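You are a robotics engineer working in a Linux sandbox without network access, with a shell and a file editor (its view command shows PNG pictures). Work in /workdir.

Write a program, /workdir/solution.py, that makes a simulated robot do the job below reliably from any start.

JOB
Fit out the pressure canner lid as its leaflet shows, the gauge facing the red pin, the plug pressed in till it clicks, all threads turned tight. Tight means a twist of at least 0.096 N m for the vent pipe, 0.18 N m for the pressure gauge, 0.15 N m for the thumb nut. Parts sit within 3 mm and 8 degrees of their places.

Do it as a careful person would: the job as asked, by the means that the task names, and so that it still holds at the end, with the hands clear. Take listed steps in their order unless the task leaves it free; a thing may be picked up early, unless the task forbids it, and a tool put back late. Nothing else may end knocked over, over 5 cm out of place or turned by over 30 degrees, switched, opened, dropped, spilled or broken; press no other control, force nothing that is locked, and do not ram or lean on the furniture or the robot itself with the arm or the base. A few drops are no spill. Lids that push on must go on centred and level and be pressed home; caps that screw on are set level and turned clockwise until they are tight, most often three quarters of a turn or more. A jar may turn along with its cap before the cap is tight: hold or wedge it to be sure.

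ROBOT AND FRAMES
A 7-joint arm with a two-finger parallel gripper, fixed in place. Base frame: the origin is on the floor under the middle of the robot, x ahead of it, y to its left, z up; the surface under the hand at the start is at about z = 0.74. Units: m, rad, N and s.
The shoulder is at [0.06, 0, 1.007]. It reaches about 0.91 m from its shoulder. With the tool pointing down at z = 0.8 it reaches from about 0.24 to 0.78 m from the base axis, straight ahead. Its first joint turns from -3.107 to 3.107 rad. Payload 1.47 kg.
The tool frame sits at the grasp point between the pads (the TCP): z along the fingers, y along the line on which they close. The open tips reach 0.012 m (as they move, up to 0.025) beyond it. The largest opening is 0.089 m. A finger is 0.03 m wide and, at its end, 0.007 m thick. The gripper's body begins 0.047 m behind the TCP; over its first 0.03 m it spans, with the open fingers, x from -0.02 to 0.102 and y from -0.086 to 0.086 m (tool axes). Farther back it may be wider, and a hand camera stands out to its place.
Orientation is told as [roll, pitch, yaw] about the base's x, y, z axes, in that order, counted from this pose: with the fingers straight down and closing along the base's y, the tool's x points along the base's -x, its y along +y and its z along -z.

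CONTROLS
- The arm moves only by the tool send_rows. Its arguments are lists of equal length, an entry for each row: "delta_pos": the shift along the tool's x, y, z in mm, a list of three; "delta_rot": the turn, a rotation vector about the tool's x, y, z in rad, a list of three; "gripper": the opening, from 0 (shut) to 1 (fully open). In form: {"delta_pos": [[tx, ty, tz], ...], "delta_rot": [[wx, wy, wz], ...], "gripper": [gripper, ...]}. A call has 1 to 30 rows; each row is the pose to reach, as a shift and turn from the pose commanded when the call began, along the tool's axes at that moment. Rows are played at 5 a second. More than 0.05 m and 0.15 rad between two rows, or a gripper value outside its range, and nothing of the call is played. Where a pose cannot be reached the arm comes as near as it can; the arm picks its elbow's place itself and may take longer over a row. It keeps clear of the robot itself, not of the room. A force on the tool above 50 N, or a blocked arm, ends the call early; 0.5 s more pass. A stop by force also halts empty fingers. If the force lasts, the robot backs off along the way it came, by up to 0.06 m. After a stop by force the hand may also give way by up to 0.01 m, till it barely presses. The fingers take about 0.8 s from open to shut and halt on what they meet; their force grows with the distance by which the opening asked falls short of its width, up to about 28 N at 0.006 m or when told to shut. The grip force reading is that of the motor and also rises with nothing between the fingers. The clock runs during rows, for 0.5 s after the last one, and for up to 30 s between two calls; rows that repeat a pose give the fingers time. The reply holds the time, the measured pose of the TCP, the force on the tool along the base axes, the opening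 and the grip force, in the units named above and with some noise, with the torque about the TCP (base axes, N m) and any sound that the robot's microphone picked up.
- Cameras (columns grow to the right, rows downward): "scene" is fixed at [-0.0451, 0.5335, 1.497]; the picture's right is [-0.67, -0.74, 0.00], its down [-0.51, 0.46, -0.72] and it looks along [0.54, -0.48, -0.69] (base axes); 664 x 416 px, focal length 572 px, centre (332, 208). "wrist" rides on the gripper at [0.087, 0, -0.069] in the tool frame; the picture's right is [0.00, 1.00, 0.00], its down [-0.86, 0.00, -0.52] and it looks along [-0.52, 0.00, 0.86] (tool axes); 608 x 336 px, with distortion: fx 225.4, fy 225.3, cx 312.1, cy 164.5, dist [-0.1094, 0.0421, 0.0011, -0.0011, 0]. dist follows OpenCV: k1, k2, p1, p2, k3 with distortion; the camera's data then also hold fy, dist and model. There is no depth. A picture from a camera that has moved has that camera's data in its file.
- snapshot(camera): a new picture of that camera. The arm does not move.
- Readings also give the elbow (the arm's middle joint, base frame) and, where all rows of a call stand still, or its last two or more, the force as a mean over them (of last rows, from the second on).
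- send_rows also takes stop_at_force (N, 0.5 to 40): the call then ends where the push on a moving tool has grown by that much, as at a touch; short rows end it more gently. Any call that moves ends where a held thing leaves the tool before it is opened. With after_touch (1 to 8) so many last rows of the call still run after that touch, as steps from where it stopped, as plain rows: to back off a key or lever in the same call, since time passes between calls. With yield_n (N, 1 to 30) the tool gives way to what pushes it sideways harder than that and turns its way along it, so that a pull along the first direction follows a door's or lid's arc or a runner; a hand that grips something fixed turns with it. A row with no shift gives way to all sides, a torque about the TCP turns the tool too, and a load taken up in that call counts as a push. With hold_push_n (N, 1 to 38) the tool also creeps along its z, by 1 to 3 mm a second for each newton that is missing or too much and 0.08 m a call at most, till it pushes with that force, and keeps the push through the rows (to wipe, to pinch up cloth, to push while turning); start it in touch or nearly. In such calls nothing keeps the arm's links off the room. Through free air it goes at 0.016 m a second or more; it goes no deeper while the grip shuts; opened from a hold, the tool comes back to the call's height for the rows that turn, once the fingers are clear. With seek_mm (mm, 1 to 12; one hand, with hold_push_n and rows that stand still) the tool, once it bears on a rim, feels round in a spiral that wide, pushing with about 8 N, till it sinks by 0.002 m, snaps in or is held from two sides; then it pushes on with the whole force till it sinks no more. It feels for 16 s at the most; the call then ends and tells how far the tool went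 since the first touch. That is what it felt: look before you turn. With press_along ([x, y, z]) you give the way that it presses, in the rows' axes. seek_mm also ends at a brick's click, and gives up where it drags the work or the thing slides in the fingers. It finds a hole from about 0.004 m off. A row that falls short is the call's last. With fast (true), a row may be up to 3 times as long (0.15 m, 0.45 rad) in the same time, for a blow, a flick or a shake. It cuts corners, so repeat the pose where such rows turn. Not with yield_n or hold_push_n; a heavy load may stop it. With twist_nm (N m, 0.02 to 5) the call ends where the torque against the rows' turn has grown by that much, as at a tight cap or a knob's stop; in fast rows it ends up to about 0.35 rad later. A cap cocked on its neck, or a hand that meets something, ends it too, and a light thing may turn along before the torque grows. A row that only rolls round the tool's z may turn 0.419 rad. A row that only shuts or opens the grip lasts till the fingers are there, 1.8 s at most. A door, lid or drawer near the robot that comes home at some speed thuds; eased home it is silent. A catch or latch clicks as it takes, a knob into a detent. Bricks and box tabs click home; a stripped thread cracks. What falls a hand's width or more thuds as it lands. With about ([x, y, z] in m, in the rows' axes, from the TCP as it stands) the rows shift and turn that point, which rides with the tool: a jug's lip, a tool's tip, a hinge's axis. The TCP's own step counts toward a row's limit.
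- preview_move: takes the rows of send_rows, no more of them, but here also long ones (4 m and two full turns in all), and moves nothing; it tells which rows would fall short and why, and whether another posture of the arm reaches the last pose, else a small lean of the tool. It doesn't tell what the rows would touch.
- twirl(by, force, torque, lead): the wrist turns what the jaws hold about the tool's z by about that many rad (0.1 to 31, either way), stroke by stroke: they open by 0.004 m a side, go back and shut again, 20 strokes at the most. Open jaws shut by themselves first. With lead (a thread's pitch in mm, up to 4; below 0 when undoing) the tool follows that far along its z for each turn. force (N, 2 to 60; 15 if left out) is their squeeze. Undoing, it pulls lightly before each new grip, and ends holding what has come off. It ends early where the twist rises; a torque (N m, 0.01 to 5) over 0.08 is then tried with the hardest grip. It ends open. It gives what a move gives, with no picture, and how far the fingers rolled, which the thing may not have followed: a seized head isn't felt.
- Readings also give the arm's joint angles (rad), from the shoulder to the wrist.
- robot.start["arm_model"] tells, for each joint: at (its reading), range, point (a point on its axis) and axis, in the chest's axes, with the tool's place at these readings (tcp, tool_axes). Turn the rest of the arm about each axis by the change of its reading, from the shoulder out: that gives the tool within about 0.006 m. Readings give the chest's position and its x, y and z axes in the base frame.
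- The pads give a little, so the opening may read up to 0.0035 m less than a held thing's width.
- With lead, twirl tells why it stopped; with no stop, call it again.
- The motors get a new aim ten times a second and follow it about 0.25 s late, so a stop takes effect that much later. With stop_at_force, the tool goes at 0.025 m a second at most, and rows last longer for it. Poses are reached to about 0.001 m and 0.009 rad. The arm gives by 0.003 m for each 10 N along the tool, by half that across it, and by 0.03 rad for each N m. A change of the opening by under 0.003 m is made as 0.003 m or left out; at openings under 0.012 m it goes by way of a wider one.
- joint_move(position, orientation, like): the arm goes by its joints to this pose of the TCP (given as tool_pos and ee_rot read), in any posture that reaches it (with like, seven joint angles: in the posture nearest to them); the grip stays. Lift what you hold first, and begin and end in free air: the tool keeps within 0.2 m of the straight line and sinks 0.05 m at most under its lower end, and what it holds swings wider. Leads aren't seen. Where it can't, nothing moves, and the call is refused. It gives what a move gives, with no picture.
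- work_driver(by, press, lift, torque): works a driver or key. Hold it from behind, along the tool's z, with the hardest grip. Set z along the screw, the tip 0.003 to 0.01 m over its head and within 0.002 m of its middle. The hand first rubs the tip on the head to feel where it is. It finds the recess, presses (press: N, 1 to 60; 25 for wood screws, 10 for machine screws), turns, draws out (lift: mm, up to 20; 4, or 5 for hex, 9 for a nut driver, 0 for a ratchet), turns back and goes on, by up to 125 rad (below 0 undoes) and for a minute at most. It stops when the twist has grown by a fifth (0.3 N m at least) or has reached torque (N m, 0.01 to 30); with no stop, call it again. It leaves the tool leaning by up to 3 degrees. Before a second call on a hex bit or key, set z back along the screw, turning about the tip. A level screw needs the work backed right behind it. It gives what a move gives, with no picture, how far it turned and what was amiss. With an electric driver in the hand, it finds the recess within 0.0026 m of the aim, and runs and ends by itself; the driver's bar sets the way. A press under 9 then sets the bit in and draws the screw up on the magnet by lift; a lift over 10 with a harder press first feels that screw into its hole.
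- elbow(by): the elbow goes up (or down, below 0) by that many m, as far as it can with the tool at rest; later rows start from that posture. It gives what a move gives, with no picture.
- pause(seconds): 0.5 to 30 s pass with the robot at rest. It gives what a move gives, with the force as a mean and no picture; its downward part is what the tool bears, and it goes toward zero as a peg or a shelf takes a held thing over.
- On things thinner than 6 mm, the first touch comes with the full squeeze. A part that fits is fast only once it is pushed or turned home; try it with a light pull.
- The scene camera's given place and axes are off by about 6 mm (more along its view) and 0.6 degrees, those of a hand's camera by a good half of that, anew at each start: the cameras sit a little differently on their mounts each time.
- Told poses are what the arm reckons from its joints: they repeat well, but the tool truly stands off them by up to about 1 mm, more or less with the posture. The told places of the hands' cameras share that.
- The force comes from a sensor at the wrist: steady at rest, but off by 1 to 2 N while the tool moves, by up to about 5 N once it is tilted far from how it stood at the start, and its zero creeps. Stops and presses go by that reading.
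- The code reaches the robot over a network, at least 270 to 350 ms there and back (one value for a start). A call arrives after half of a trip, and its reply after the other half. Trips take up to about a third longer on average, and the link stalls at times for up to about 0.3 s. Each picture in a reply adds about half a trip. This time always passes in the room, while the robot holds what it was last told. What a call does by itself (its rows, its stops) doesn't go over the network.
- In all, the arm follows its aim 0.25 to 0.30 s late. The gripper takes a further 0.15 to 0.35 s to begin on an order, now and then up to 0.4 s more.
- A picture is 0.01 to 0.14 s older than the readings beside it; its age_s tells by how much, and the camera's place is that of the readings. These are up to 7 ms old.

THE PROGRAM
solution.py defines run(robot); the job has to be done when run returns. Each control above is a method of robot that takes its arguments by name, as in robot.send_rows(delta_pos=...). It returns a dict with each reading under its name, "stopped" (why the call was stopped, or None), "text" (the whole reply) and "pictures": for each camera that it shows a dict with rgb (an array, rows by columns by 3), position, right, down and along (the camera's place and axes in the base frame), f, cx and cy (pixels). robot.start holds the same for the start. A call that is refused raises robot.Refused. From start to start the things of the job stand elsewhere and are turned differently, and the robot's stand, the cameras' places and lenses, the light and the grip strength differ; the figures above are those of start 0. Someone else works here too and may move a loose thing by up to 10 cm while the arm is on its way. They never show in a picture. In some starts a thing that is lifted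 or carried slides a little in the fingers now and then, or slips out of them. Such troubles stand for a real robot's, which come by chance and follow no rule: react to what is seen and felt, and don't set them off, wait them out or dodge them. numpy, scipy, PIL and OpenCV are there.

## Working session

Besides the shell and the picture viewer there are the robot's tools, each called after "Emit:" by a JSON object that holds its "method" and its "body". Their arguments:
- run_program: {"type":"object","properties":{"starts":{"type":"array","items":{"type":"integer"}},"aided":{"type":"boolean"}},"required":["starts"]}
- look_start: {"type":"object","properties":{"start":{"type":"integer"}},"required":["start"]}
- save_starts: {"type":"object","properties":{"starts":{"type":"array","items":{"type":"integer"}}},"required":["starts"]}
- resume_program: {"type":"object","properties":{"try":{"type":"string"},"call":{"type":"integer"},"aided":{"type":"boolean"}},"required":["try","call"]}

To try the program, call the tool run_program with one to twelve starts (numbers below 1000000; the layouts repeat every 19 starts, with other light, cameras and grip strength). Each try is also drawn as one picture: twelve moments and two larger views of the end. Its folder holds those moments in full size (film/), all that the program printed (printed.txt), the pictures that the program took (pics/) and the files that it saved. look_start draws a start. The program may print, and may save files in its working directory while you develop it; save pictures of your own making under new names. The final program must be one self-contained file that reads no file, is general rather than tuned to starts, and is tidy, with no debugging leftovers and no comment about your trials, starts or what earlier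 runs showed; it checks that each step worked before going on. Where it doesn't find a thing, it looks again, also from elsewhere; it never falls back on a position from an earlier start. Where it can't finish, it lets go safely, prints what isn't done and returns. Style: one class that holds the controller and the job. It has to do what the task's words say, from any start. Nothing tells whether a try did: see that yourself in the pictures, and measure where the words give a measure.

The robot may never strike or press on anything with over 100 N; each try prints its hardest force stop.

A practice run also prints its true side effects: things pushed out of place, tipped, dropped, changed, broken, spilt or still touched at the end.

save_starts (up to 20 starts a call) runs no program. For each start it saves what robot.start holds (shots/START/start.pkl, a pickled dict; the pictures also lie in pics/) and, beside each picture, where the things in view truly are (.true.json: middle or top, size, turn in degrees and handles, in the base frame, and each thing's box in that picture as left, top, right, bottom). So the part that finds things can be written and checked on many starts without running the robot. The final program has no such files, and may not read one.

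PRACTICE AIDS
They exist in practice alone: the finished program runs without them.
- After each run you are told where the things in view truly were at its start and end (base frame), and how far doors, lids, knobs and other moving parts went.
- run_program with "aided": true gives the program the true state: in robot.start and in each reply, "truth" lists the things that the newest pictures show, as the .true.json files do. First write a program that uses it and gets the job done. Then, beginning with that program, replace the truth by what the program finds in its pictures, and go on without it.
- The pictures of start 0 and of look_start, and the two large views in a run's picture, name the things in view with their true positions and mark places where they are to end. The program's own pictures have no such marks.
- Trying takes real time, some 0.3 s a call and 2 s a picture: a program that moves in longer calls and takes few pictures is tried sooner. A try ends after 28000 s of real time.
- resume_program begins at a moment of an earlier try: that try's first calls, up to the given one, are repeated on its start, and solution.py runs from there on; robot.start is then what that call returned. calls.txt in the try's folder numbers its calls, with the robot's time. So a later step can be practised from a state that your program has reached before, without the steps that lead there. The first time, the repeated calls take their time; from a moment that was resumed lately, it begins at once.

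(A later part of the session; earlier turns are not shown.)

```bash
cd /workdir && cat src/e_job.py
```

```text
    def find_lid(self):
        """Finds the lid and the leaflet behind it, and learns from the lid how the hand's camera sits."""
        picture = self.robot.start["pictures"]["scene"]
        for attempt in range(4):
            middle, plainness = spot_lid(read_view(picture, colour_cast(picture["rgb"])))
            if plainness > 0.6:
                break
            self.glide(shift(z=0.03) @ turn(z=0.25 * (-1) ** attempt * (attempt + 1)) @ self.tool)
            picture = self.robot.snapshot(camera="scene")["pictures"]["scene"]
        else:
            raise Setback("the lid isn't to be seen")
        lid = shift(*middle) @ turn(z=bearing(middle))
        self.poses = {"lid": lid, "leaflet": lid @ shift(x=0.2)}
        views = [self.look_down_on_lid()]
        lid = orient_lid(views[0], spot_lid(views[0])[0], np.radians(range(0, 360, 2)))
        self.poses = {"lid": lid, "leaflet": lid @ shift(x=LEAFLET_BEHIND - 0.02)}
        self.clutter = apply(self.poses["leaflet"], np.vstack([SKINS["leaflet"] + [0, side, 0] for side in (-0.06, 0.06)]))
        views += self.look_around(apply(lid, [0, 0, 0.04]), 0.19, 3)
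        self.mount, self.poses["lid"] = calibrate(views, lid)
        self.follow_lid(views)
        return views

    def look_down_on_lid(self):
        middle = self.poses["lid"][:3, 3]
        above = tool_pose(middle, bearing(middle), 0.547) @ shift(*-(CAMERA_AT + 0.33 * CAMERA_AIM))
        if not any(self.travel(above, joints) for joints in postures(self.arm, above)):
            raise Setback("there is no way to the lid")
        return self.picture()

    def move_lid(self, lid):
        move = lid @ inverse(self.poses["lid"])
        for name in ["lid", *filter(self.is_seated, SEATS)]:
            self.poses[name] = move @ self.poses[name]

    def follow_lid(self, views):
        """Measures anew where the lid stands, with what is on it. If the views don't show it there, it is sought from above."""
        things = {**self.things("lid"), **({self.held.name: self.tool @ self.held.pose} if self.held else {})}
        lid, match = fit(views, "lid", self.poses["lid"], LEVEL if len(views) > 1 else FLAT, (8, 6, 4, 3, 2, 2), things=things)
        if match > 0.17:
            return self.move_lid(lid)
        self.rise(0.07)
        view = self.look_down_on_lid()
        lid = orient_lid(view, spot_lid(view)[0], bearing(lid[:3, 0]) + np.radians(range(-50, 51, 2)))
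        fits = [fit([view], "lid", start, FLAT, (8, 6, 4, 3, 2, 2)) for start in (lid, self.poses["lid"])]
        self.move_lid(max(fits, key=lambda option: option[1])[0])
        raise Setback("the lid wasn't where it had been")

    def scan(self, slant):
        """Pictures from all over the work place."""
        return [view for spot in SCAN_SPOTS for view in self.look(apply(self.poses["lid"], [*spot, 0]), 0.26, slant)]

    def survey(self):
        """Finds the lid, the parts and what is in the way."""
        views = self.find_lid() + self.scan(0)
        self.mount, lid = calibrate(views, self.poses["lid"] @ shift(z=TABLE_TOP - self.poses["lid"][2, 3]))
        leaflets = [fit(views, "leaflet", lid @ shift(LEAFLET_BEHIND, side), FLAT, (12, 8, 4, 2))
                    for side in np.arange(-0.06, 0.07, 0.02)]
        self.poses = {"lid": lid, "leaflet": max(leaflets, key=lambda option: option[1])[0]}
        volume = fuse(views, lid, *WORK_PLACE, lid)
        self.table = table_outline(volume)
        for name in FINDING_ORDER:
            pose, match = locate(views, volume, kind_of(name), self.poses, self.table)
            if match > 0.17:
                self.poses[name] = pose
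        wood = volume.points[:, :, 2:17][volume.shares[:, :, 2:17, WOOD] > 0.8]
        known = cKDTree(np.vstack([apply(pose, SKINS[kind_of(name)])[:, :2] for name, pose in self.poses.items()]))
        self.clutter = wood[(inset(self.table, wood) > 0.01) & (known.query(wood[:, :2])[0] > 0.015)][::2]

    def search(self, name, views, middle, radius, least=0.2):
        """Looks for a part in the views, within a square; tells whether something there matches it at least so well."""
        others, last = self.things(name), self.poses.get(name)
        volume = fuse(views, shift(*middle[:2], TABLE_TOP), [-radius, -radius, 0], [radius, radius, 0.1], self.poses["lid"])
        pose, match = locate(views, volume, kind_of(name), others, self.table, last)
        if match > least:
            self.poses[name] = reconsider(views, kind_of(name), pose, others)[0]
        elif last is not None:
            self.lose(name, last)
        return match > least

    def sight(self, name):
        """Finds a loose part from close by: where it was last seen, else around there, else anywhere."""
        kind = kind_of(name)
        for attempt in range(6):
            if name in self.poses:
                middle = apply(self.poses[name], MIDDLES[kind])
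                found = self.search(name, self.look_around(middle, 0.15, 3, name), middle, 0.06, 0.2 - 0.02 * attempt)
                if found and np.linalg.norm(apply(self.poses[name], MIDDLES[kind]) - middle) < 0.03:
                    return self.read_dial() if name == "gauge" else None
            if name not in self.poses and name in self.traces and attempt != 2:
                self.search(name, self.look_around(self.traces[name], 0.24, 3), self.traces.pop(name), 0.16)
            if name not in self.poses:
                views = self.scan(0.15 * attempt) + self.look_around(apply(self.poses["lid"], [0, 0, 0.04]), 0.22)
                self.search(name, views, self.poses["lid"][:3, 3], 0.42)
        raise Setback(f"the {name} isn't to be found")

    def read_dial(self):
        """Looks which side of the standing gauge is its face."""
        gauge = self.poses["gauge"]
        if gauge[2, 2] > 0.9:
            views = [view for side in (1, -1)
                     for view in self.look(apply(gauge, DIAL[:3, 3]), 0.16, 0.9, (), "gauge", side * gauge[:3, 0])]
            if print_on(views, gauge) < 0:
                self.poses["gauge"] = gauge @ turn(z=np.pi)

    # ------------------------------------------------------------ picking and placing

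    def mishaps(self, tool):
        return sum(alike(failed, tool, 0.02, 0.97) for failed in self.failed)

    def crowding(self, tool, grasp, own, others):
        """What it costs that the hand comes near things at this grasp, or failed there before; infinite where it touches them."""
        back, closing, gap = inverse(tool), hand_boxes(grasp.width + 0.6 * MM, grasp.opening), np.inf
        for points in others:
            gap = min(gap, box_gap(closing, apply(back, points)))
            if gap < 0.9 * MM:
                return np.inf
        play = box_gap(hand_boxes(grasp.opening, grasp.opening), apply(back, swept(own)))
        if play < MM or box_gap(closing, apply(back, own)) == 0:
            return np.inf
        return 0.4 * max(5 - gap / MM, 0) + 0.02 * max(20 - gap / MM, 0) + 0.4 * max(2.5 - play / MM, 0) + 3 * self.mishaps(tool)

    def stance_finder(self, name):
        """A function that lists the arm's stances for a grasp on this part at a pose, as things stand now."""
        points, reached, known = self.obstacles(name), {}, {}

        @functools.cache
        def around(*spot):
            distance = np.linalg.norm(points - spot, axis=1)
            return [swept(points[(distance >= near) & (distance < far)][::step])
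                    for near, far, step in ((0, 0.04, 1), (0.04, 0.07, 1), (0.07, 0.36, 2))]

        def stances(grasp, part):
            tool, way, case = part @ grasp.tool, (grasp.way, part.tobytes()), (id(grasp), part.tobytes())
            if way not in reached:
                reached[way] = [joints for joints in postures(self.arm, tool) if self.arm_is_clear(joints, points)
                                and solve(self.arm, shift(z=0.05) @ tool, joints) is not None]
            if reached[way] and case not in known:
                known[case] = self.crowding(tool, grasp, apply(part, SKINS[kind_of(name)]), around(*part[:3, 3]))
            return [SimpleNamespace(tool=tool, joints=joints, cost=known[case])
                    for joints in reached[way] if known[case] < np.inf]

        return stances

    def plan(self, name, pose, targets):
        """The best way to take a part at a pose and set it at one of the targets, which differ only in place and azimuth."""
        grasps, placings, best, patience = grasps_of(kind_of(name)), {}, None, 120
        for cost, index, spin in ranked_grasps(kind_of(name), pose, targets[0]):
            grasp = grasps[index]
            patience -= best is not None
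            if best and (cost > best.cost or patience < 0):
                break
            picks = self.stances(grasp, pose @ turn(z=spin)) if placings.get(index, True) else []
            if picks and index not in placings:
                places = (place for target in targets for place in self.stances(grasp, target))
                placings[index] = list(itertools.islice(places, 24))
            for pick, place in itertools.product(picks, placings.get(index, [])):
                effort = 0.1 * np.abs(pick.joints - place.joints).max() + 0.03 * abs(pick.joints[6])
                total = cost + pick.cost + place.cost + effort
                if best is None or total < best.cost:
                    best = SimpleNamespace(cost=total, grasp=grasp, pick=pick, place=place, end=place.tool @ inverse(grasp.tool))
        return best

    def cramping(self, spots, tree):
        """What it costs that spots are near the table's edge or the points of the tree, or are awkward to reach."""
        room = np.minimum(tree.query(spots[:, :2])[0], inset(self.table, spots) - 0.005)
        return -40 * np.minimum(room, 0.06) + 5 * np.maximum(np.abs(np.linalg.norm(spots[:, :2], axis=1) - 0.48) - 0.12, 0)

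    def parking_spots(self, name, near):
        """Clear places on the table for a part, the best first."""
        spots = apply(self.poses["lid"], np.mgrid[-0.24:0.17:0.015, -0.3:0.31:0.015, :1].reshape(3, -1).T)
        spots[:, 2] = TABLE_TOP
        costs = self.cramping(spots, cKDTree(self.obstacles(name)[:, :2])) + np.linalg.norm(spots - near, axis=1)
        chosen = []
        for spot in spots[np.argsort(costs)][np.sort(costs) < costs.min() + 0.6]:
            if len(chosen) < 4 and all(np.linalg.norm(spot - other) > 0.03 for other in chosen):
                chosen.append(spot)
        return chosen

    def seat_pose(self, name, height, yaw=0.0):
        return self.poses["lid"] @ shift(*SEATS[name].at + height * UP) @ turn(z=yaw)

    def on_seat(self, name, pose):
        """A pose as seen from a part's seat: how far off its axis, how high above the table, and how turned on the lid."""
        pose = inverse(self.seat_pose(name, 0)) @ pose
        return SimpleNamespace(off=np.linalg.norm(pose[:2, 3]), height=pose[2, 3], yaw=bearing(pose[:3, 0]))

    def is_seated(self, name):
        place = name in self.poses and self.on_seat(name, self.poses[name])
        return place and place.off < 3 * MM and place.height > SEATS[name].home - 5 * MM and self.poses[name][2, 2] > 0.95

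    def go_above(self, stance, height):
        goal = shift(z=height) @ stance.tool
        joints = solve(self.arm, goal, stance.joints, spare=0)
        if joints is None or not self.travel(goal, joints):
            self.failed.append(stance.tool)
            raise Setback("the way is blocked")

    def lower(self, goal, force=4, step=0.0015):
        """Comes down on a pose, gently over the last part, until there or until it touches; returns how far it fell short."""
        guard = {"stop_at_force": force}
        if self.tool[2, 3] - goal[2, 3] < 0.012 or self.glide(shift(z=0.006) @ goal, step=2 * step, rest=1, **guard):
            self.glide(goal, step=step, rest=1, **guard)
        return self.tool[2, 3] - goal[2, 3]

    def pick(self, name, plan):
        """Takes a part, after a last look that it is still where it was. A second search that found it there counts for more."""
        kind, seen, grasp = kind_of(name), self.poses[name], plan.grasp
        self.grip(grasp.opening)
        self.go_above(plan.pick, 0.035)
        view, seated, leeway = self.picture(), self.is_seated(name), (0.3 * MM, 0.02) if name == "gauge" else (3 * MM, 0.1)
        pose, match = (seen, 1) if seated else fit([view], kind, seen, FLAT, (3, 2, 2), leeway, things=self.things(name))
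        if match < 0.15 or np.linalg.norm(apply(pose, MIDDLES[kind]) - apply(seen, MIDDLES[kind])) > 2.5 * MM:
            if not alike(self.doubted, seen, 3 * MM, 0.98, [2]):
                self.doubted = seen
                raise Setback(f"the {name} seems to have moved")
            pose = seen
        tool = shift(*apply(pose, grasp.centre) - apply(seen, grasp.centre)) @ plan.pick.tool
        self.failed.append(tool)
        to_ground = 3 * MM if kind == "washer" and grasp.depth < 3 * MM else 0
        if self.lower(shift(z=-to_ground) @ tool, force=3) - to_ground > np.clip(grasp.cover - 3.5 * MM, 1.5 * MM, 4 * MM):
            raise Setback(f"something is in the way of the {name}")
        in_hand = inverse(self.tool) @ tool @ inverse(grasp.tool)
        in_hand[1, 3] -= apply(in_hand, grasp.centre)[1]
        width = self.grip(0)
        if not grasp.width - 6.5 * MM < width < grasp.width + 2 * MM or width < 2 * MM:
            raise Setback(f"the fingers missed the {name}")
        self.clicked = False
        self.held = SimpleNamespace(name=name, pose=in_hand, width=width, grasp=grasp, origin=plan.pick)
        del self.poses[name], self.failed[-1]
        if seated and not self.glide(shift(z=0.012) @ self.tool, step=MM, stop_at_force=7):
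            self.let_go()
            raise Setback(f"the {name} is fast on its seat")
        self.rise(0.03)

    def let_go(self):
        held, self.held = self.held, None
        self.poses[held.name] = self.tool @ held.pose
        self.grip(held.grasp.opening)
        self.rise(0.03)

    def set_down(self, stance):
        self.go_above(stance, 0.03)
        self.lower(shift(z=-3 * MM) @ stance.tool @ inverse(self.held.pose @ self.held.grasp.tool), force=3, step=MM)
        self.let_go()

    def check_hold(self, view):
        """Measures how the part sits in the fingers; it may have slid down them, as they stand now or as they took it."""
        held, options = self.held, []
        ways = {tuple(np.round(-tool[2, :3] * [1, 0, 1], 1)) for tool in (self.tool, held.origin.tool)}
        for slide in [np.zeros(3), *(np.array(way) * length * MM for way in ways for length in (1.5, 3, 4.5, 6))]:
            pose, match = fit([view], kind_of(held.name), self.tool @ shift(*slide) @ held.pose, FREE, (2, 2), (0.15 * MM, 0.005))
            options.append((match if slide.any() else max(1.9 * match, 0.22), pose))
        held.pose = inverse(self.tool) @ max(options, key=lambda option: option[0])[1]

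    def engages(self):
        """Turns the held part a little clockwise; tells whether its thread then withstands a light pull."""
< truncated lines 258-340 >
...]
            detour = self.plan_parking(name, self.poses[name], direct.cost - 4.5 if direct else np.inf, barred)
            if not detour:
                break
            onward = self.plan_onward(name, detour.end)
            if onward and (not direct or onward.cost < direct.cost - 1.5):
                return detour
            detours.append(detour)
        return direct or next(iter(detours), None)

    def drags(self, name):
        """Stances with the shut fingertips on top of a part, each with a clear shift: the best way into the open comes first."""
        own, others, points = apply(self.poses[name], SKINS[kind_of(name)]), self.things(name), self.obstacles(name)
        foot, top = np.array([*own.mean(0)[:2], own[:, 2].min()]), own[own[:, 2] > own[:, 2].max() - MM].mean(0)
        raised = cKDTree(points[points[:, 2] > foot[2] + 3 * MM, :2])
        moves = [length * turn(z=yaw)[:3, 0] for length in (0.015, 0.03, 0.045) for yaw in YAWS]
        moves = [move for move in moves if gap_to((foot + 1.2 * move - 3 * MM * UP)[None], others) < 0
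                 and all(gap_to(own + share * move + 2 * MM * UP, others) > -MM for share in (0.3, 0.6, 1))]
        tools = [tool_pose(top, azimuth, tilt) @ shift(aside, 0, -tip_depth(0))
                 for tilt, aside in FINGERTIP_LEANS for azimuth in YAWS]
        boxes, near = hand_boxes(0, 0), swept(points[np.linalg.norm(points - top, axis=1) < 0.3])
        stances = [SimpleNamespace(tool=tool, joints=joints) for tool in tools
                   if clearance(tool, boxes, near) > MM and not any(alike(failed, tool, 0.005, 0.97) for failed in self.failed)
                   for joints in postures(self.arm, tool) if self.arm_is_clear(joints, points)]

        def cost(move):
            visits = sum(np.linalg.norm((failed[:3, 3] - top - move)[:2]) < 0.02 for failed in self.failed)
            return self.cramping((foot + move)[None], raised)[0] + visits

        for move in sorted(moves, key=cost):
            for stance in stances:
                end = shift(*move) @ stance.tool
                if (min(clearance(tool, boxes, near) for tool in (end, (end + stance.tool) / 2)) > MM
                        and solve(self.arm, end, stance.joints, spare=0) is not None):
                    yield stance, move
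                    break

    def plan_drag(self, name):
        """The best drag after which a part can be gripped, or else the best of all."""
        drags = list(itertools.islice(self.drags(name), 12))
        if not drags:
            raise Setback(f"there is no way to take the {name}")
        return next((drag for drag in drags if self.plan_parking(name, shift(*drag[1]) @ self.poses[name])), drags[0])

    def drag(self, name):
        """Draws a part that is too hemmed in to be gripped into the open, by pressing on its top."""
        stance, move = self.plan_drag(name)
        self.grip(0)
        self.go_above(stance, 0.03)
        self.failed.append(stance.tool)
        self.lower(shift(z=-3 * MM) @ stance.tool, force=3, step=MM)
        self.glide(shift(*move) @ self.tool, step=2 * MM, hold_push_n=4, press_along=(-self.tool[2, :3]).tolist())
        self.rise(0.03)
        self.poses[name] = shift(*move) @ self.poses[name]

    def bring(self, name):
        """Takes a part to its seat, by way of the table where it has to be taken anew."""
        seat = SEATS[name]
        for _ in range(6):
            if not self.is_seated(name):
                self.sight(name)
            plan = self.plan_move(name)
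            if not plan:
                self.parked = []
                self.drag(name)
                continue
            self.pick(name, plan)
            if self.on_seat(name, plan.end).off > MM:
                self.set_down(plan.place)
                self.parked = [*self.parked[-2:], plan.end]
                continue
            self.insert(name, plan.place)
            place = self.on_seat(name, self.tool @ self.held.pose)
            self.let_go()
            self.poses[name] = self.seat_pose(name, seat.lowest if seat.lead else max(place.height, seat.home), place.yaw)
            return
        raise Setback(f"the {name} doesn't come to lie well")

    # ------------------------------------------------------------ fastening

    def inspect(self, name):
        """Looks how high a part stands on its seat; where it isn't seen there, it is taken to have fallen off."""
        kind, seat, views = kind_of(name), SEATS[name], []
        if kind in PROBED:
            return self.probe(name)
        for slant in (0.55, 0.8):
            views += self.look_around(apply(self.poses[name], MIDDLES[kind]), 0.15, 2, name, slant)
            self.follow_lid(views)
            yaw = self.on_seat(name, self.poses[name]).yaw
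            fits = [fit(views, kind, self.seat_pose(name, height, yaw), LEVEL, things=self.things(name))
                    for height in np.arange(seat.home, seat.entry + 3 * MM, 5 * MM)]
            pose, match = max(fits, key=lambda option: option[1])
            if match > 0.16 and self.on_seat(name, pose).off < 2.5 * MM:
                self.poses[name] = pose
                return
        self.lose(name, self.poses[name])

    def probe(self, name):
        """Feels how high a part stands on its seat; where nothing is felt there, it is taken to have fallen off."""
        seat, opening, yaw = SEATS[name], PROBED[kind_of(name)], self.on_seat(name, self.poses[name]).yaw
        self.poses[name] = self.seat_pose(name, seat.entry, yaw)
        tool = self.take_from_above(name, SKINS[kind_of(name)][:, 2].max(), opening, opening, YAWS)
        height = seat.home - 4 * MM + self.lower(shift(z=seat.home - 4 * MM - seat.entry) @ tool, force=3)
        self.rise(seat.entry - height + 0.015)
        self.poses[name] = self.seat_pose(name, height, yaw)
        if height < seat.home - 1.5 * MM:
            self.lose(name, self.poses[name])

    def is_home(self, name):
        return self.is_seated(name) and self.on_seat(name, self.poses[name]).height < SEATS[name].home + 2.2 * MM

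    def take_from_above(self, name, tip_height, width, opening, azimuths):
        """Sets the fingers over a seat with their tips this high on the part, and the wrist free to turn clockwise."""
        axis = self.seat_pose(name, 0)[:3, 3] * [1, 1, 0]
        point = axis + (self.poses[name][2, 3] + tip_height + tip_depth(width)) * UP
        stances = [SimpleNamespace(tool=tool, joints=joints) for tool in (tool_pose(point, azimuth) for azimuth in azimuths)
                   for joints in postures(self.arm, tool)]
        if not stances:
            raise Setback(f"the {name} is out of reach")
        stance = min(stances, key=lambda stance: abs(stance.joints[6] + np.pi / 2) + 3 * self.mishaps(stance.tool))
        self.grip(opening)
        self.go_above(stance, SKINS[kind_of(name)][:, 2].max() - tip_height + 0.015)
        self.follow_lid([self.picture()])
        return shift(*self.seat_pose(name, 0)[:3, 3] * [1, 1, 0] - axis) @ stance.tool

    def screw_in(self, name):
        """Twirls the nut or the vent pipe until it proves tight twice over; fingers that slip on it ask for less to spare."""
        seat, (width, low, _, _), proofs = SEATS[name], HOLDS[name][0], 0
        tool = self.take_from_above(name, (low + 2.5) * MM, width * MM, (width + 8) * MM, YAWS)
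        lowest = tool[2, 3] - (self.on_seat(name, self.poses[name]).height - seat.home)
        if self.lower(tool) > 2 * MM:
            raise Setback(f"something is in the way of the {name}")
        for spare in [1.6] * 6 + [1.25] * 5:
            self.note(self.robot.twirl(by=8, force=20, torque=spare * seat.tight, lead=seat.lead))
            proofs = proofs + 1 if "rose to the torque" in (self.reading["stopped"] or "") else 0
            if proofs > (1 if self.reading["fingers rolled"] < 1 else 2):
                return self.rise(0.035)
            if "hold nothing" in (self.reading["stopped"] or ""):
                break
            self.glide(tool_pose([*tool[:2, 3], max(self.tool[2, 3], lowest)], bearing(self.tool[:3, 0])), rest=1)
        raise Setback(f"the {name} doesn't get tight")

    def press_home(self, forces):
        """Presses straight down, harder and harder until there is a click, and eases off again."""
        down, idle = (-self.tool[2, :3]).tolist(), np.array(self.reading["wrist_force"])
        for force in (*forces, 1):
            if not self.clicked or force == 1:
                relief = GIVE * (self.reading["wrist_force"] - idle) * [1, 1, 0]
                self.glide(shift(*relief) @ self.tool, rest=8, hold_push_n=force, press_along=down)

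    def press_plug(self):
        """Presses the plug home with the shut fingertips."""
        tool = self.take_from_above("plug", 0.021, 0, 0, YAWS)
        self.lower(shift(z=-0.004) @ tool)
        self.press_home(PUSHES)
        self.rise(0.03)
        if not self.clicked and not self.is_home("plug"):
            raise Setback("the plug hasn't clicked")

    def draw_tight(self, twist):
        """Turns on a degree at a time until the twist, which reads unsteadily, averages this much; tells whether it does."""
        twists = []
        for _ in range(8):
            self.glide(self.tool @ turn(z=np.radians(1)))
            twists.append(self.reading["moment"][2])
            if len(twists) > 3 and np.mean(twists[-3:]) > twist:
                return True
        return False

    def wind_gauge(self, angle, twist):
        """Turns the gauge clockwise by the angle, half a turn at a time, unless the twist stops it; tells whether it is tight."""
        seat, yaw, way = SEATS["gauge"], bearing(self.poses["gauge"][:3, 0]), np.sign(angle)
        tool = self.take_from_above("gauge", 0.038, 0.02, 0.074, [yaw + np.pi / 2, yaw - np.pi / 2])
        if self.lower(tool) > 2 * MM:
            raise Setback("something is in the way of the gauge")
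        hold = inverse(tool) @ self.poses["gauge"]
        while True:
            if self.grip(0) < 0.016:
                self.lose("gauge", self.poses["gauge"])
                raise Setback("the fingers missed the gauge")
            stroke, azimuth = way * min(2.8 - way * self.joints[6], np.pi, abs(angle)), bearing(self.tool[:3, 0])
            goals = [tool_pose(tool[:3, 3] - part / (2 * np.pi) * seat.lead * MM * UP, azimuth - part)
                     for part in np.linspace(0, stroke, 4)[1:]]
            stopped = not all(self.glide(goal, turn_step=0.04, twist_nm=twist) for goal in goals)
            tight = stopped and way > 0 and self.draw_tight(1.3 * seat.tight)
            self.poses["gauge"], angle, tool = self.tool @ hold, angle - stroke, goals[-1]
            if stopped or abs(angle) < 0.01:
                self.grip(0.034)
                self.rise(0.045)
                return tight
            self.grip(0.074)
            for back in (np.pi / 2, np.pi):
                self.glide(tool @ turn(z=-way * back), turn_step=0.3, rest=1)
            hold = turn(z=np.pi) @ hold

    def screw_on_gauge(self):
        """Screws the gauge on. It gets tight after whole turns, so one that twice proves to face wrongly is started anew."""
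        seat = SEATS["gauge"]
        turns = round((seat.lowest - seat.home) / (seat.lead * MM))
        for attempt in range(5):
            if not self.wind_gauge(2 * np.pi * (turns + 1), 1.5 * seat.tight):
                raise Setback("the gauge doesn't get tight")
            yaw = bearing(self.poses["gauge"][:3, 0])
            self.follow_lid(self.look_around(apply(self.poses["lid"], [0, 0, 0.04]), 0.22))
            self.poses["gauge"] = self.seat_pose("gauge", seat.home, yaw - bearing(self.poses["lid"][:3, 0]))
            self.read_dial()
            if abs(wrap(self.on_seat("gauge", self.poses["gauge"]).yaw - np.pi)) < 0.1:
                return self.probe("gauge")
            if attempt % 2:
                self.wind_gauge(-2 * np.pi * turns - 0.2, 1.0)
                self.bring("gauge")
        raise Setback("the gauge doesn't come to face the pin")

    # ------------------------------------------------------------ the job

    def put_away(self):
        """Sets the held part down as it lay before: at a clear place, or else right below the hand."""
        name, grasp, origin = self.held.name, self.held.grasp, self.held.origin.tool
        stances, part = self.stance_finder(name), origin @ inverse(grasp.tool)
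        options = [stance for spot, yaw in itertools.product(self.parking_spots(name, origin[:3, 3]), YAWS[::2])
                   for stance in stances(grasp, laid(kind_of(name), part, spot, yaw))]
        for stance in sorted(options, key=lambda stance: stance.cost + 0.1 * np.abs(stance.joints - self.joints).max())[:4]:
            with contextlib.suppress(Setback):
                self.set_down(stance)
            if not self.held:
                return
        self.lower(shift(z=TABLE_TOP - self.tool[2, 3]) @ self.tool)
        self.let_go()

    def recover(self):
        """Gets the hand empty and into free air."""
        with contextlib.suppress(Setback):
            if self.held:
                self.rise(0.03)
                return self.put_away()
        self.grip(max(self.reading["grip_width"] + 7 * MM, self.opening, 14 * MM))
        self.rise(0.03)

    def install(self, name):
        """Brings a part, fastens it, and makes sure that it sits where it should."""
        fasten = {"nut": lambda: self.screw_in(name), "vent pipe": lambda: self.screw_in(name),
                  "plug": self.press_plug, "gauge": self.screw_on_gauge}.get(name)
        fastenings, self.parked = 0, []
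        for attempt in range(10):
            try:
                if attempt and self.is_seated(name):
                    self.inspect(name)
                if not self.is_home(name) and (not self.is_seated(name) or not fasten or fastenings > 1):
                    fastenings = 0
                    self.bring(name)
                if fasten and not (name == "plug" and self.clicked):
                    fastenings += 1
                    fasten()
                if name in self.poses and not (kind_of(name) in PROBED and self.is_home(name)):
                    self.inspect(name)
                if self.is_home(name):
                    return
            except (Setback, self.robot.Refused) as setback:
                print(f"Trying again: {setback}.")
                self.recover()
        raise Setback(f"the {name} couldn't be fitted")

    def run(self):
        try:
            self.survey()
            for name in SEATS:
                self.install(name)
                self.done.append(name)
        except (Setback, self.robot.Refused) as setback:
            print(f"Stopped, as {setback}. Not done: {', '.join(name for name in SEATS if name not in self.done)}.")
        self.rise(0.05)


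def run(robot):
    CannerFitter(robot).run()
```

```bash
cd /workdir && sed -n 250,345p src/e_job.py
```

```text
        ways = {tuple(np.round(-tool[2, :3] * [1, 0, 1], 1)) for tool in (self.tool, held.origin.tool)}
        for slide in [np.zeros(3), *(np.array(way) * length * MM for way in ways for length in (1.5, 3, 4.5, 6))]:
            pose, match = fit([view], kind_of(held.name), self.tool @ shift(*slide) @ held.pose, FREE, (2, 2), (0.15 * MM, 0.005))
            options.append((match if slide.any() else max(1.9 * match, 0.22), pose))
        held.pose = inverse(self.tool) @ max(options, key=lambda option: option[0])[1]

    def engages(self):
        """Turns the held part a little clockwise; tells whether its thread then withstands a light pull."""
        axis = (self.tool @ self.held.pose)[:3, 3]
        self.glide(shift(*axis) @ turn(z=-0.1) @ shift(*-axis) @ self.tool, turn_step=0.03, rest=3)
        before = self.reading["wrist_force"][2]
        for _ in range(3):
            self.glide(shift(z=1.5 * MM) @ self.tool, rest=3)
            if self.reading["wrist_force"][2] < before - 2.5:
                return True
        return False

    def feel_in(self, name, yaw):
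        """Taps round the seat with the held part until it is in; tells whether it is.

        A thread draws its part in from some way off. Other parts are in where they sink deep enough, or deeper than beside it.
        """
        seat, heights = SEATS[name], []
        taps = 2.5 * TAPS[:7] if seat.lead else TAPS
        for tap in range(len(taps) + 4):
            again = heights and not seat.lead and np.ptp(heights) > MM and tap % 2 == 0
            if not again and len(heights) == len(taps):
                break
            self.aim(shift(*taps[np.argmin(heights) if again else len(heights)]) @ self.seat_pose(name, seat.entry + 5 * MM, yaw))
            above = self.tool
            for _ in range(2 if seat.lead else 1):
                self.lower(shift(z=seat.home - seat.entry - 8 * MM) @ above, step=MM)
            height = self.on_seat(name, self.tool @ self.held.pose).height
            if self.engages() if seat.lead else height < max([seat.caught + MM, *heights]) - MM:
                if name == "plug":
                    self.press_home(PUSHES if self.tool[2, 2] < -0.9 else PUSHES[:1])
                if name != "plug" or self.clicked or self.on_seat(name, self.tool @ self.held.pose).height < seat.home + 4.5 * MM:
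                    return True
            if again:
                heights[np.argmin(heights)] = max(heights)
            else:
                heights.append(height)
            self.rise(above[2, 3] - self.tool[2, 3])
        return False

    def insert(self, name, stance):
        """Lines the held part up with its seat and lowers it in."""
        seat = SEATS[name]
        self.go_above(stance, seat.entry + 0.014 - seat.lowest)
        for _ in range(2):
            view = self.picture()
            self.check_hold(view)
            self.follow_lid([view])
            own_yaw = self.on_seat(name, self.tool @ self.held.pose).yaw
            if self.feel_in(name, min(seat.yaws or [own_yaw], key=lambda yaw: abs(wrap(yaw - own_yaw)))):
                return
            self.rise(0.009)
        raise Setback(f"the {name} doesn't go into its place")

    def plan_parking(self, name, pose, limit=np.inf, barred=(), tilts=None):
        """The best way to take a part at a pose and set it down on the table, if that costs less than the limit.

        A lying part is laid across the arm's reach, since the hand can lean both ways there.
        """
        kind, spots, best = kind_of(name), self.parking_spots(name, pose[:3, 3]), None
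        for tilt, side, drop in itertools.product(tilts or PARKING[kind], (1, -1), (0, 3.5)):
            penalty = PARKING[kind][tilt] + 0.4 * drop
            if penalty >= limit or tilt == 0 and (side < 0 or drop):
                continue
            attitude = turn(y=np.radians(side * tilt))
            yaws = np.radians([90, -90, 70, -70, 110, -110]) if tilt > 50 else YAWS[::2]
            targets = [laid(kind, attitude, spot + drop * MM * UP, bearing(spot) + yaw) for spot in spots for yaw in yaws]
            targets = [target for target in targets if not any(alike(target, other, 0.025, 0.75, [2]) for other in barred)]
            plan = targets and self.plan(name, pose, targets)
            if plan and plan.cost + penalty < limit:
                best, limit = plan, plan.cost + penalty
        return best

    def plan_onward(self, name, pose):
        """The best way to take a part to its seat; but a lying gauge is first stood up, so that its face can be seen."""
        if name == "gauge" and pose[2, 2] < 0.9:
            return self.plan_parking(name, pose, tilts=[0])
        seat = SEATS[name]
        return self.plan(name, pose, [self.seat_pose(name, seat.lowest, yaw) for yaw in seat.yaws or YAWS])

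    def plan_move(self, name):
        """The next move of a part: onward, or to a place on the table that it goes on from far more easily."""
        self.stances = self.stance_finder(name)
        direct, detours = self.plan_onward(name, self.poses[name]), []
        while len(detours) < 5:
            barred = self.parked + [detour.end for detour in detours]
            detour = self.plan_parking(name, self.poses[name], direct.cost - 4.5 if direct else np.inf, barred)
            if not detour:
                break
            onward = self.plan_onward(name, detour.end)
            if onward and (not direct or onward.cost < direct.cost - 1.5):
```

```bash
cd /workdir && cat src/c2_finding.py
```

```text
# ---------------------------------------------------------------- finding things

VOXEL = 3 * MM


def spot_lid(view):
    """The middle of the large grey disc that the table surrounds, and how plainly it shows (0 to 1)."""
    x, y = np.meshgrid(*[np.arange(-1, 1, 0.004)] * 2)
    plane = np.dstack([x, y, np.full_like(x, TABLE_TOP + 0.015)])
    pixels, inside = project(view, plane)
    shares = sample(view.shares, pixels) * inside[..., None]
    radius = 0.004 * np.hypot(*np.mgrid[-42:43, -42:43])
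    disc, surround = radius < 0.125, (radius > 0.135) & (radius < 0.165)
    score = (cv2.filter2D(shares[..., GREY] + shares[..., BLACK], -1, disc / disc.sum())
             * cv2.filter2D(shares[..., TABLE], -1, surround / surround.sum()))
    return plane.reshape(-1, 3)[score.argmax()] - 0.015 * UP, score.max()


def orient_lid(view, middle, yaws):
    """The lid's pose, near this middle and at one of these yaws, at which its three bores and its brass stud show best."""
    offsets = np.mgrid[-12:13:2, -12:13:2, :1].reshape(3, -1).T * MM
    marks = np.array([[*PLUG_AT, 46], [*VENT_AT, 46], [*LOCK_AT, 46], [*GAUGE_AT, 53]]) * MM
    poses = [shift(*middle) @ turn(z=yaw) for yaw in yaws]
    shares = cv2.GaussianBlur(view.shares, (0, 0), 1.5)
    scores = []
    for pose in poses:
        seen = sample(shares, project(view, apply(pose, marks) + offsets[:, None])[0])
        scores.append((1 - seen[:, :3, GREY]).sum(1) + 2 * seen[:, 3, BRASS])
    yaw, offset = np.unravel_index(np.argmax(scores), np.shape(scores))
    return shift(*offsets[offset]) @ poses[yaw]


def covered(view, solids, pose=np.eye(4)):
    """The pixels of a view that these solids fill."""
    height, width = view.rgb.shape[:2]
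    pixels = np.mgrid[1.5:height:4, 1.5:width:4][::-1].reshape(2, -1).T
    rays = cv2.undistortPoints(((pixels - view.centre) / view.focal)[:, None], np.eye(3), np.array(view.lens, float))[:, 0]
    camera = inverse(pose) @ view.camera
    depth = cast(solids, camera[:3, 3], apply(camera, np.c_[rays, np.ones(len(rays))]))[0]
    return cv2.resize(np.isfinite(depth).reshape(height // 4, -1).astype(np.float32), (width, height)) > 0.1


def fuse(views, frame, low, high, lid):
    """Divides a box into voxels, each with the mean colour shares that the views show for it."""
    counts = np.ceil((np.array(high) - low) / VOXEL).astype(int)
    points = apply(frame, low + VOXEL * np.indices(counts).transpose(1, 2, 3, 0)).astype(np.float32)
    total, weights = np.zeros((*counts, ANY), np.float32), np.full(counts, 4, np.float32)
    for view in views:
        shares, grey = view.shares.copy(), view.rgb.mean(2)
        on_lid = covered(view, SHAPES["lid"][:3], lid) & (grey < 1.25 * cv2.medianBlur(grey.astype(np.uint8), 61))
        shares[on_lid, TABLE] += shares[on_lid, GREY]
        shares[on_lid, GREY], shares[on_lid, GLOSS] = 0, shares[on_lid, BLACK]
        shares[covered(view, view.hand)] = 0
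        pixels, inside = project(view, points.reshape(counts[0], -1, 3))
        seen = sample(shares, pixels).reshape(total.shape)
        weight = inside.reshape(counts) / ((points - view.camera[:3, 3].astype(np.float32)) ** 2).sum(3)
        total += seen * weight[..., None]
        weights += seen[..., :GLOSS].sum(3) * weight
    shares = total / weights[..., None]
    return SimpleNamespace(frame=frame, points=points, shares=shares)


def table_outline(volume):
    """The rectangle round the table's top, as far as the voxels hold it."""
    top = minimum_filter(volume.shares[:, :, 0, TABLE], 3) > 0.6
    return cv2.convexHull(cv2.boxPoints(cv2.minAreaRect(volume.points[top, 0, :2] / MM)))[:, 0] * MM


def inset(table, points):
    """How far inside the table's outline the points lie."""
    inward = unit(np.roll(table, -1, 0) - table)[:, ::-1] * [-1, 1]
    return (points[..., :2] @ inward.T - (table * inward).sum(1)).min(-1)


def stencil(kind, attitude):
    """Voxels on the top of a shape, which should show its colours, and voxels around it, which should not."""
    surface = apply(attitude, SKINS[kind])
    reach = int(np.abs(surface[:, :2]).max() / VOXEL) + 4
    cells = np.mgrid[-reach:reach + 1, -reach:reach + 1, :1].reshape(3, -1).T
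    back = inverse(attitude)
    depth, colours = cast(SHAPES[kind], apply(back, 10 * UP), apply(back, cells * VOXEL), back[:3, 2])
    cells[:, 2] = np.round(10 * (1 - np.minimum(depth, 1.1)) / VOXEL - 0.3)
    own = colours != ANY
    distance, source = distance_transform_edt(~own.reshape(2 * reach + 1, -1), return_indices=True)
    source, around = np.ravel_multi_index(source, distance.shape).ravel(), (distance.ravel() > 1) & (distance.ravel() < 3.1)
    cells[:, 2], colours = cells[source, 2], colours[source]
    weights = np.zeros(len(cells))
    for colour in np.unique(colours):
        inner, outer = own & (colours == colour), around & (colours == colour)
        weights += (inner / inner.sum() - outer / max(outer.sum(), 1)) * np.sqrt(inner.sum())
    picks = np.flatnonzero(weights)
    picks = picks[::len(picks) // 250 + 1]
    return cells[picks], colours[picks], weights[picks] / weights[picks].clip(0).sum()


def attitudes(kind):
    """The ways in which a shape may rest, at all turns about the vertical that look different."""
    for tilt, roll, yaws in RESTING[kind]:
        for yaw in yaws:
            yield turn(z=np.radians(yaw)) @ turn(y=np.radians(tilt)) @ turn(z=np.radians(roll))


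ONCE, HALF, ROUND = [0], range(0, 180, 15), range(0, 360, 20)
RESTING = {
    "board": [(0, 0, range(0, 180, 5))],
    "rest": [(0, 0, range(0, 180, 15))],
    "handle": [(0, 0, HALF), (180, 0, HALF), (90, 0, ROUND), (35, 90, ROUND)],
    "nut": [(0, 0, ONCE), (180, 0, ONCE), (90, 0, ROUND)],
    "plug": [(0, 0, ONCE), (180, 0, ONCE), (90, 0, ROUND), (55, 0, ROUND)],
    "pin": [(0, 0, ONCE), (180, 0, ONCE), (90, 0, ROUND), (70, 0, ROUND)],
    "vent pipe": [(0, 0, ONCE), (90, 0, ROUND), (63, 0, ROUND), (107, 0, ROUND)],
    "regulator": [(0, 0, ONCE), (180, 0, ONCE), (104, 0, ROUND)],
    "ring": [(0, 0, ONCE)],
    "washer": [(0, 0, ONCE)],
    "gauge": [(0, 0, ROUND), (90, 0, ROUND), (90, 180, ROUND), (70, 0, ROUND), (110, 0, ROUND)],
}
STENCILS = {kind: [(attitude, *stencil(kind, attitude)) for attitude in attitudes(kind)] for kind in RESTING}


def guesses(volume, kind, things, table):
    """Poses at which a shape rests on something and matches the colours of the voxels, best first."""
    floors, feet = floors_of(volume, things), volume.points[:, :, :1]
    past_leaflet, beside_leaflet, _ = np.moveaxis(apply(inverse(things["leaflet"]), feet), -1, 0)
    on_table = (inset(table, feet) > -0.012) & ((past_leaflet < 0) | (np.abs(beside_leaflet) > 0.21))
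    counts, found = np.array(volume.points.shape[:3]), []
    strides = ANY * np.array([counts[1] * counts[2], counts[2], 1])
    shares, showing = volume.shares.reshape(-1), {}
    for attitude, cells, colours, weights in STENCILS[kind]:
        anchor = np.argmin(np.abs(cells[:, :2]).sum(1) + 1000 * (weights < weights.max()))
        if colours[anchor] not in showing:
            showing[colours[anchor]] = np.argwhere((volume.shares[..., colours[anchor]] > 0.4) & on_table)
        spots = showing[colours[anchor]] - cells[anchor]
        spots = spots[np.all((spots[:, :2] >= 0) & (spots[:, :2] < counts[:2]), axis=1)]
        points = volume.points[0, 0, 0] + VOXEL * spots @ volume.frame[:3, :3].T
        bottom = points[:, 2] + apply(attitude, SKINS[kind])[:, 2].min()
        resting = (bottom > floors[0][spots[:, 0], spots[:, 1]] - VOXEL) & (bottom < floors[1][spots[:, 0], spots[:, 1]] + VOXEL)
        spots, points = spots[resting], points[resting]
        scores = shares.take((spots @ strides)[:, None] + (cells @ strides + colours), mode="clip") @ weights
        for _ in range(3):
            if len(scores):
                best = scores.argmax()
                pose = volume.frame @ attitude
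                pose[:3, 3] = points[best]
                found.append((scores[best], pose))
                apart = np.linalg.norm(points - points[best], axis=1) > 0.015
                scores, points = scores[apart], points[apart]
    return sorted(found, key=lambda guess: -guess[0])


def gap_to(points, things):
    """How far the points stay from the table and from these things; below zero where they are inside."""
    gaps = [points[:, 2].min() - TABLE_TOP]
    points = np.vstack([points, (points[::4] + points.mean(0)) / 2])
    for name, pose in things.items():
        local = apply(inverse(pose), points)
        if np.linalg.norm(local - MIDDLES[kind_of(name)], axis=1).min() > RADII[kind_of(name)] + 0.01:
            continue
        gaps += [(body.normals @ local.T - body.offsets[:, None]).max(0).min()
                 for body in SHAPES[kind_of(name)] if body.colour != ANY]
    return min(gaps)


def floors_of(volume, things):
    """The lowest and the highest ground near each column of voxels."""
    feet = volume.points[:, :, 0].reshape(-1, 3) * [1, 1, 0]
    height = np.full(len(feet), TABLE_TOP)
    for name in set(things) & {"lid", "board", "rest", "handle"}:
        back = inverse(things[name])
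        depth = cast(SHAPES[name][:3], apply(back, feet.mean(0) + 100 * UP), apply(back, feet + TABLE_TOP * UP))[0]
        height = np.maximum(height, TABLE_TOP + 100 * (1 - depth))
    height = height.reshape(volume.points.shape[:2])
    return minimum_filter(height, 15), maximum_filter(height, 15)


def settle(views, kind, pose, things):
    """Fits a shape near a guessed pose, level or leaning; the match counts less if it then floats or sinks in."""
    level = fit(views, kind, pose, LEVEL, (8, 6, 4, 3, 2), things=things)
    leaning = fit(views, kind, level[0], FREE, (5, 4, 3, 2, 2), things=things)
    options = []
    for pose, match in (level, (leaning[0], 0.9 * leaning[1])):
        gap = gap_to(apply(pose, SKINS[kind]), things)
        afloat, raised = max(gap - 2 * MM, -gap - 1 * MM, 0), shift(z=-gap) @ pose
        if gap < 0 and gap_to(apply(raised, SKINS[kind]), things) > -0.2 * MM:
            pose = raised
        options.append((pose, match * np.exp(-(afloat / (3 * MM)) ** 2)))
    return max(options, key=lambda option: option[1])


def locate(views, volume, kind, things, table, last=None, tries=7):
    """Where a shape rests among the things already known, and how well that matches the views (0 to 1)."""
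    best, tried, found = (None, 0.0), [], guesses(volume, kind, things, table)
    if last is not None:
        found[:0] = [(likeness, last) for likeness, pose in found
                     if np.linalg.norm(apply(pose, MIDDLES[kind]) - apply(last, MIDDLES[kind])) < 0.02][:1]
    for likeness, pose in found:
        middle = apply(pose, MIDDLES[kind])
        if len(tried) == tries or likeness < 0.15:
            break
        tries_here = sum(np.linalg.norm(middle - other) < 0.03 for other in tried)
        if tries_here > 4 or gap_to(apply(pose, SKINS[kind]), things) < -5 * MM:
            continue
        tried.append(middle)
        pose, match = settle(nearest(views, middle, 4), kind, pose, things)
        best = max(best, (pose, match * np.sqrt(likeness)), key=lambda option: option[1])
    return best


def laid(kind, attitude, spot, yaw):
    """The pose in which a part of this attitude, turned by the yaw, has its middle over a spot and just touches it."""
    points = apply(attitude, SKINS[kind])
    return shift(*spot) @ turn(z=yaw) @ shift(*-apply(attitude, MIDDLES[kind])[:2], -points[:, 2].min()) @ attitude


def reconsider(views, kind, pose, things):
    """Tries every way of resting at the place of a pose; returns the pose that matches best, and its match."""
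    middle, options = apply(pose, MIDDLES[kind]), []
    views, floor = nearest(views, middle, 4), apply(pose, SKINS[kind])[:, 2].min()
    for attitude in attitudes(kind):
        options.append(fit(views, kind, laid(kind, attitude, [*middle[:2], floor], 0), LEVEL, (6, 4, 2), things=things))
    likeliest = [pose] + [guess for guess, _ in sorted(options, key=lambda option: -option[1])[:3]]
    return max((settle(views, kind, guess, things) for guess in likeliest), key=lambda option: option[1])


def print_on(views, gauge):
    """Above zero where the views show the dial's fine dark print on the gauge's front, below zero where it is on its back."""
    x, y = np.mgrid[-21.5:22, -21.5:22] * MM
    evidence = 0.0
    for view, side in itertools.product(views, (1, -1)):
        face = apply(gauge @ DIAL, np.dstack([x, y, np.full_like(x, side * 0.01)]))
        facing = side * gauge[:3, 0] @ unit(view.camera[:3, 3] - face.mean((0, 1)))
        grey = sample(view.rgb, project(view, face)[0]).mean(2)
        detail = cv2.morphologyEx(grey, cv2.MORPH_BLACKHAT, np.ones((7, 7))) / (grey + 10)
        evidence += side * max(facing - 0.2, 0) * (detail[np.hypot(x, y) < 0.017].mean() - 0.035)
    return evidence
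```

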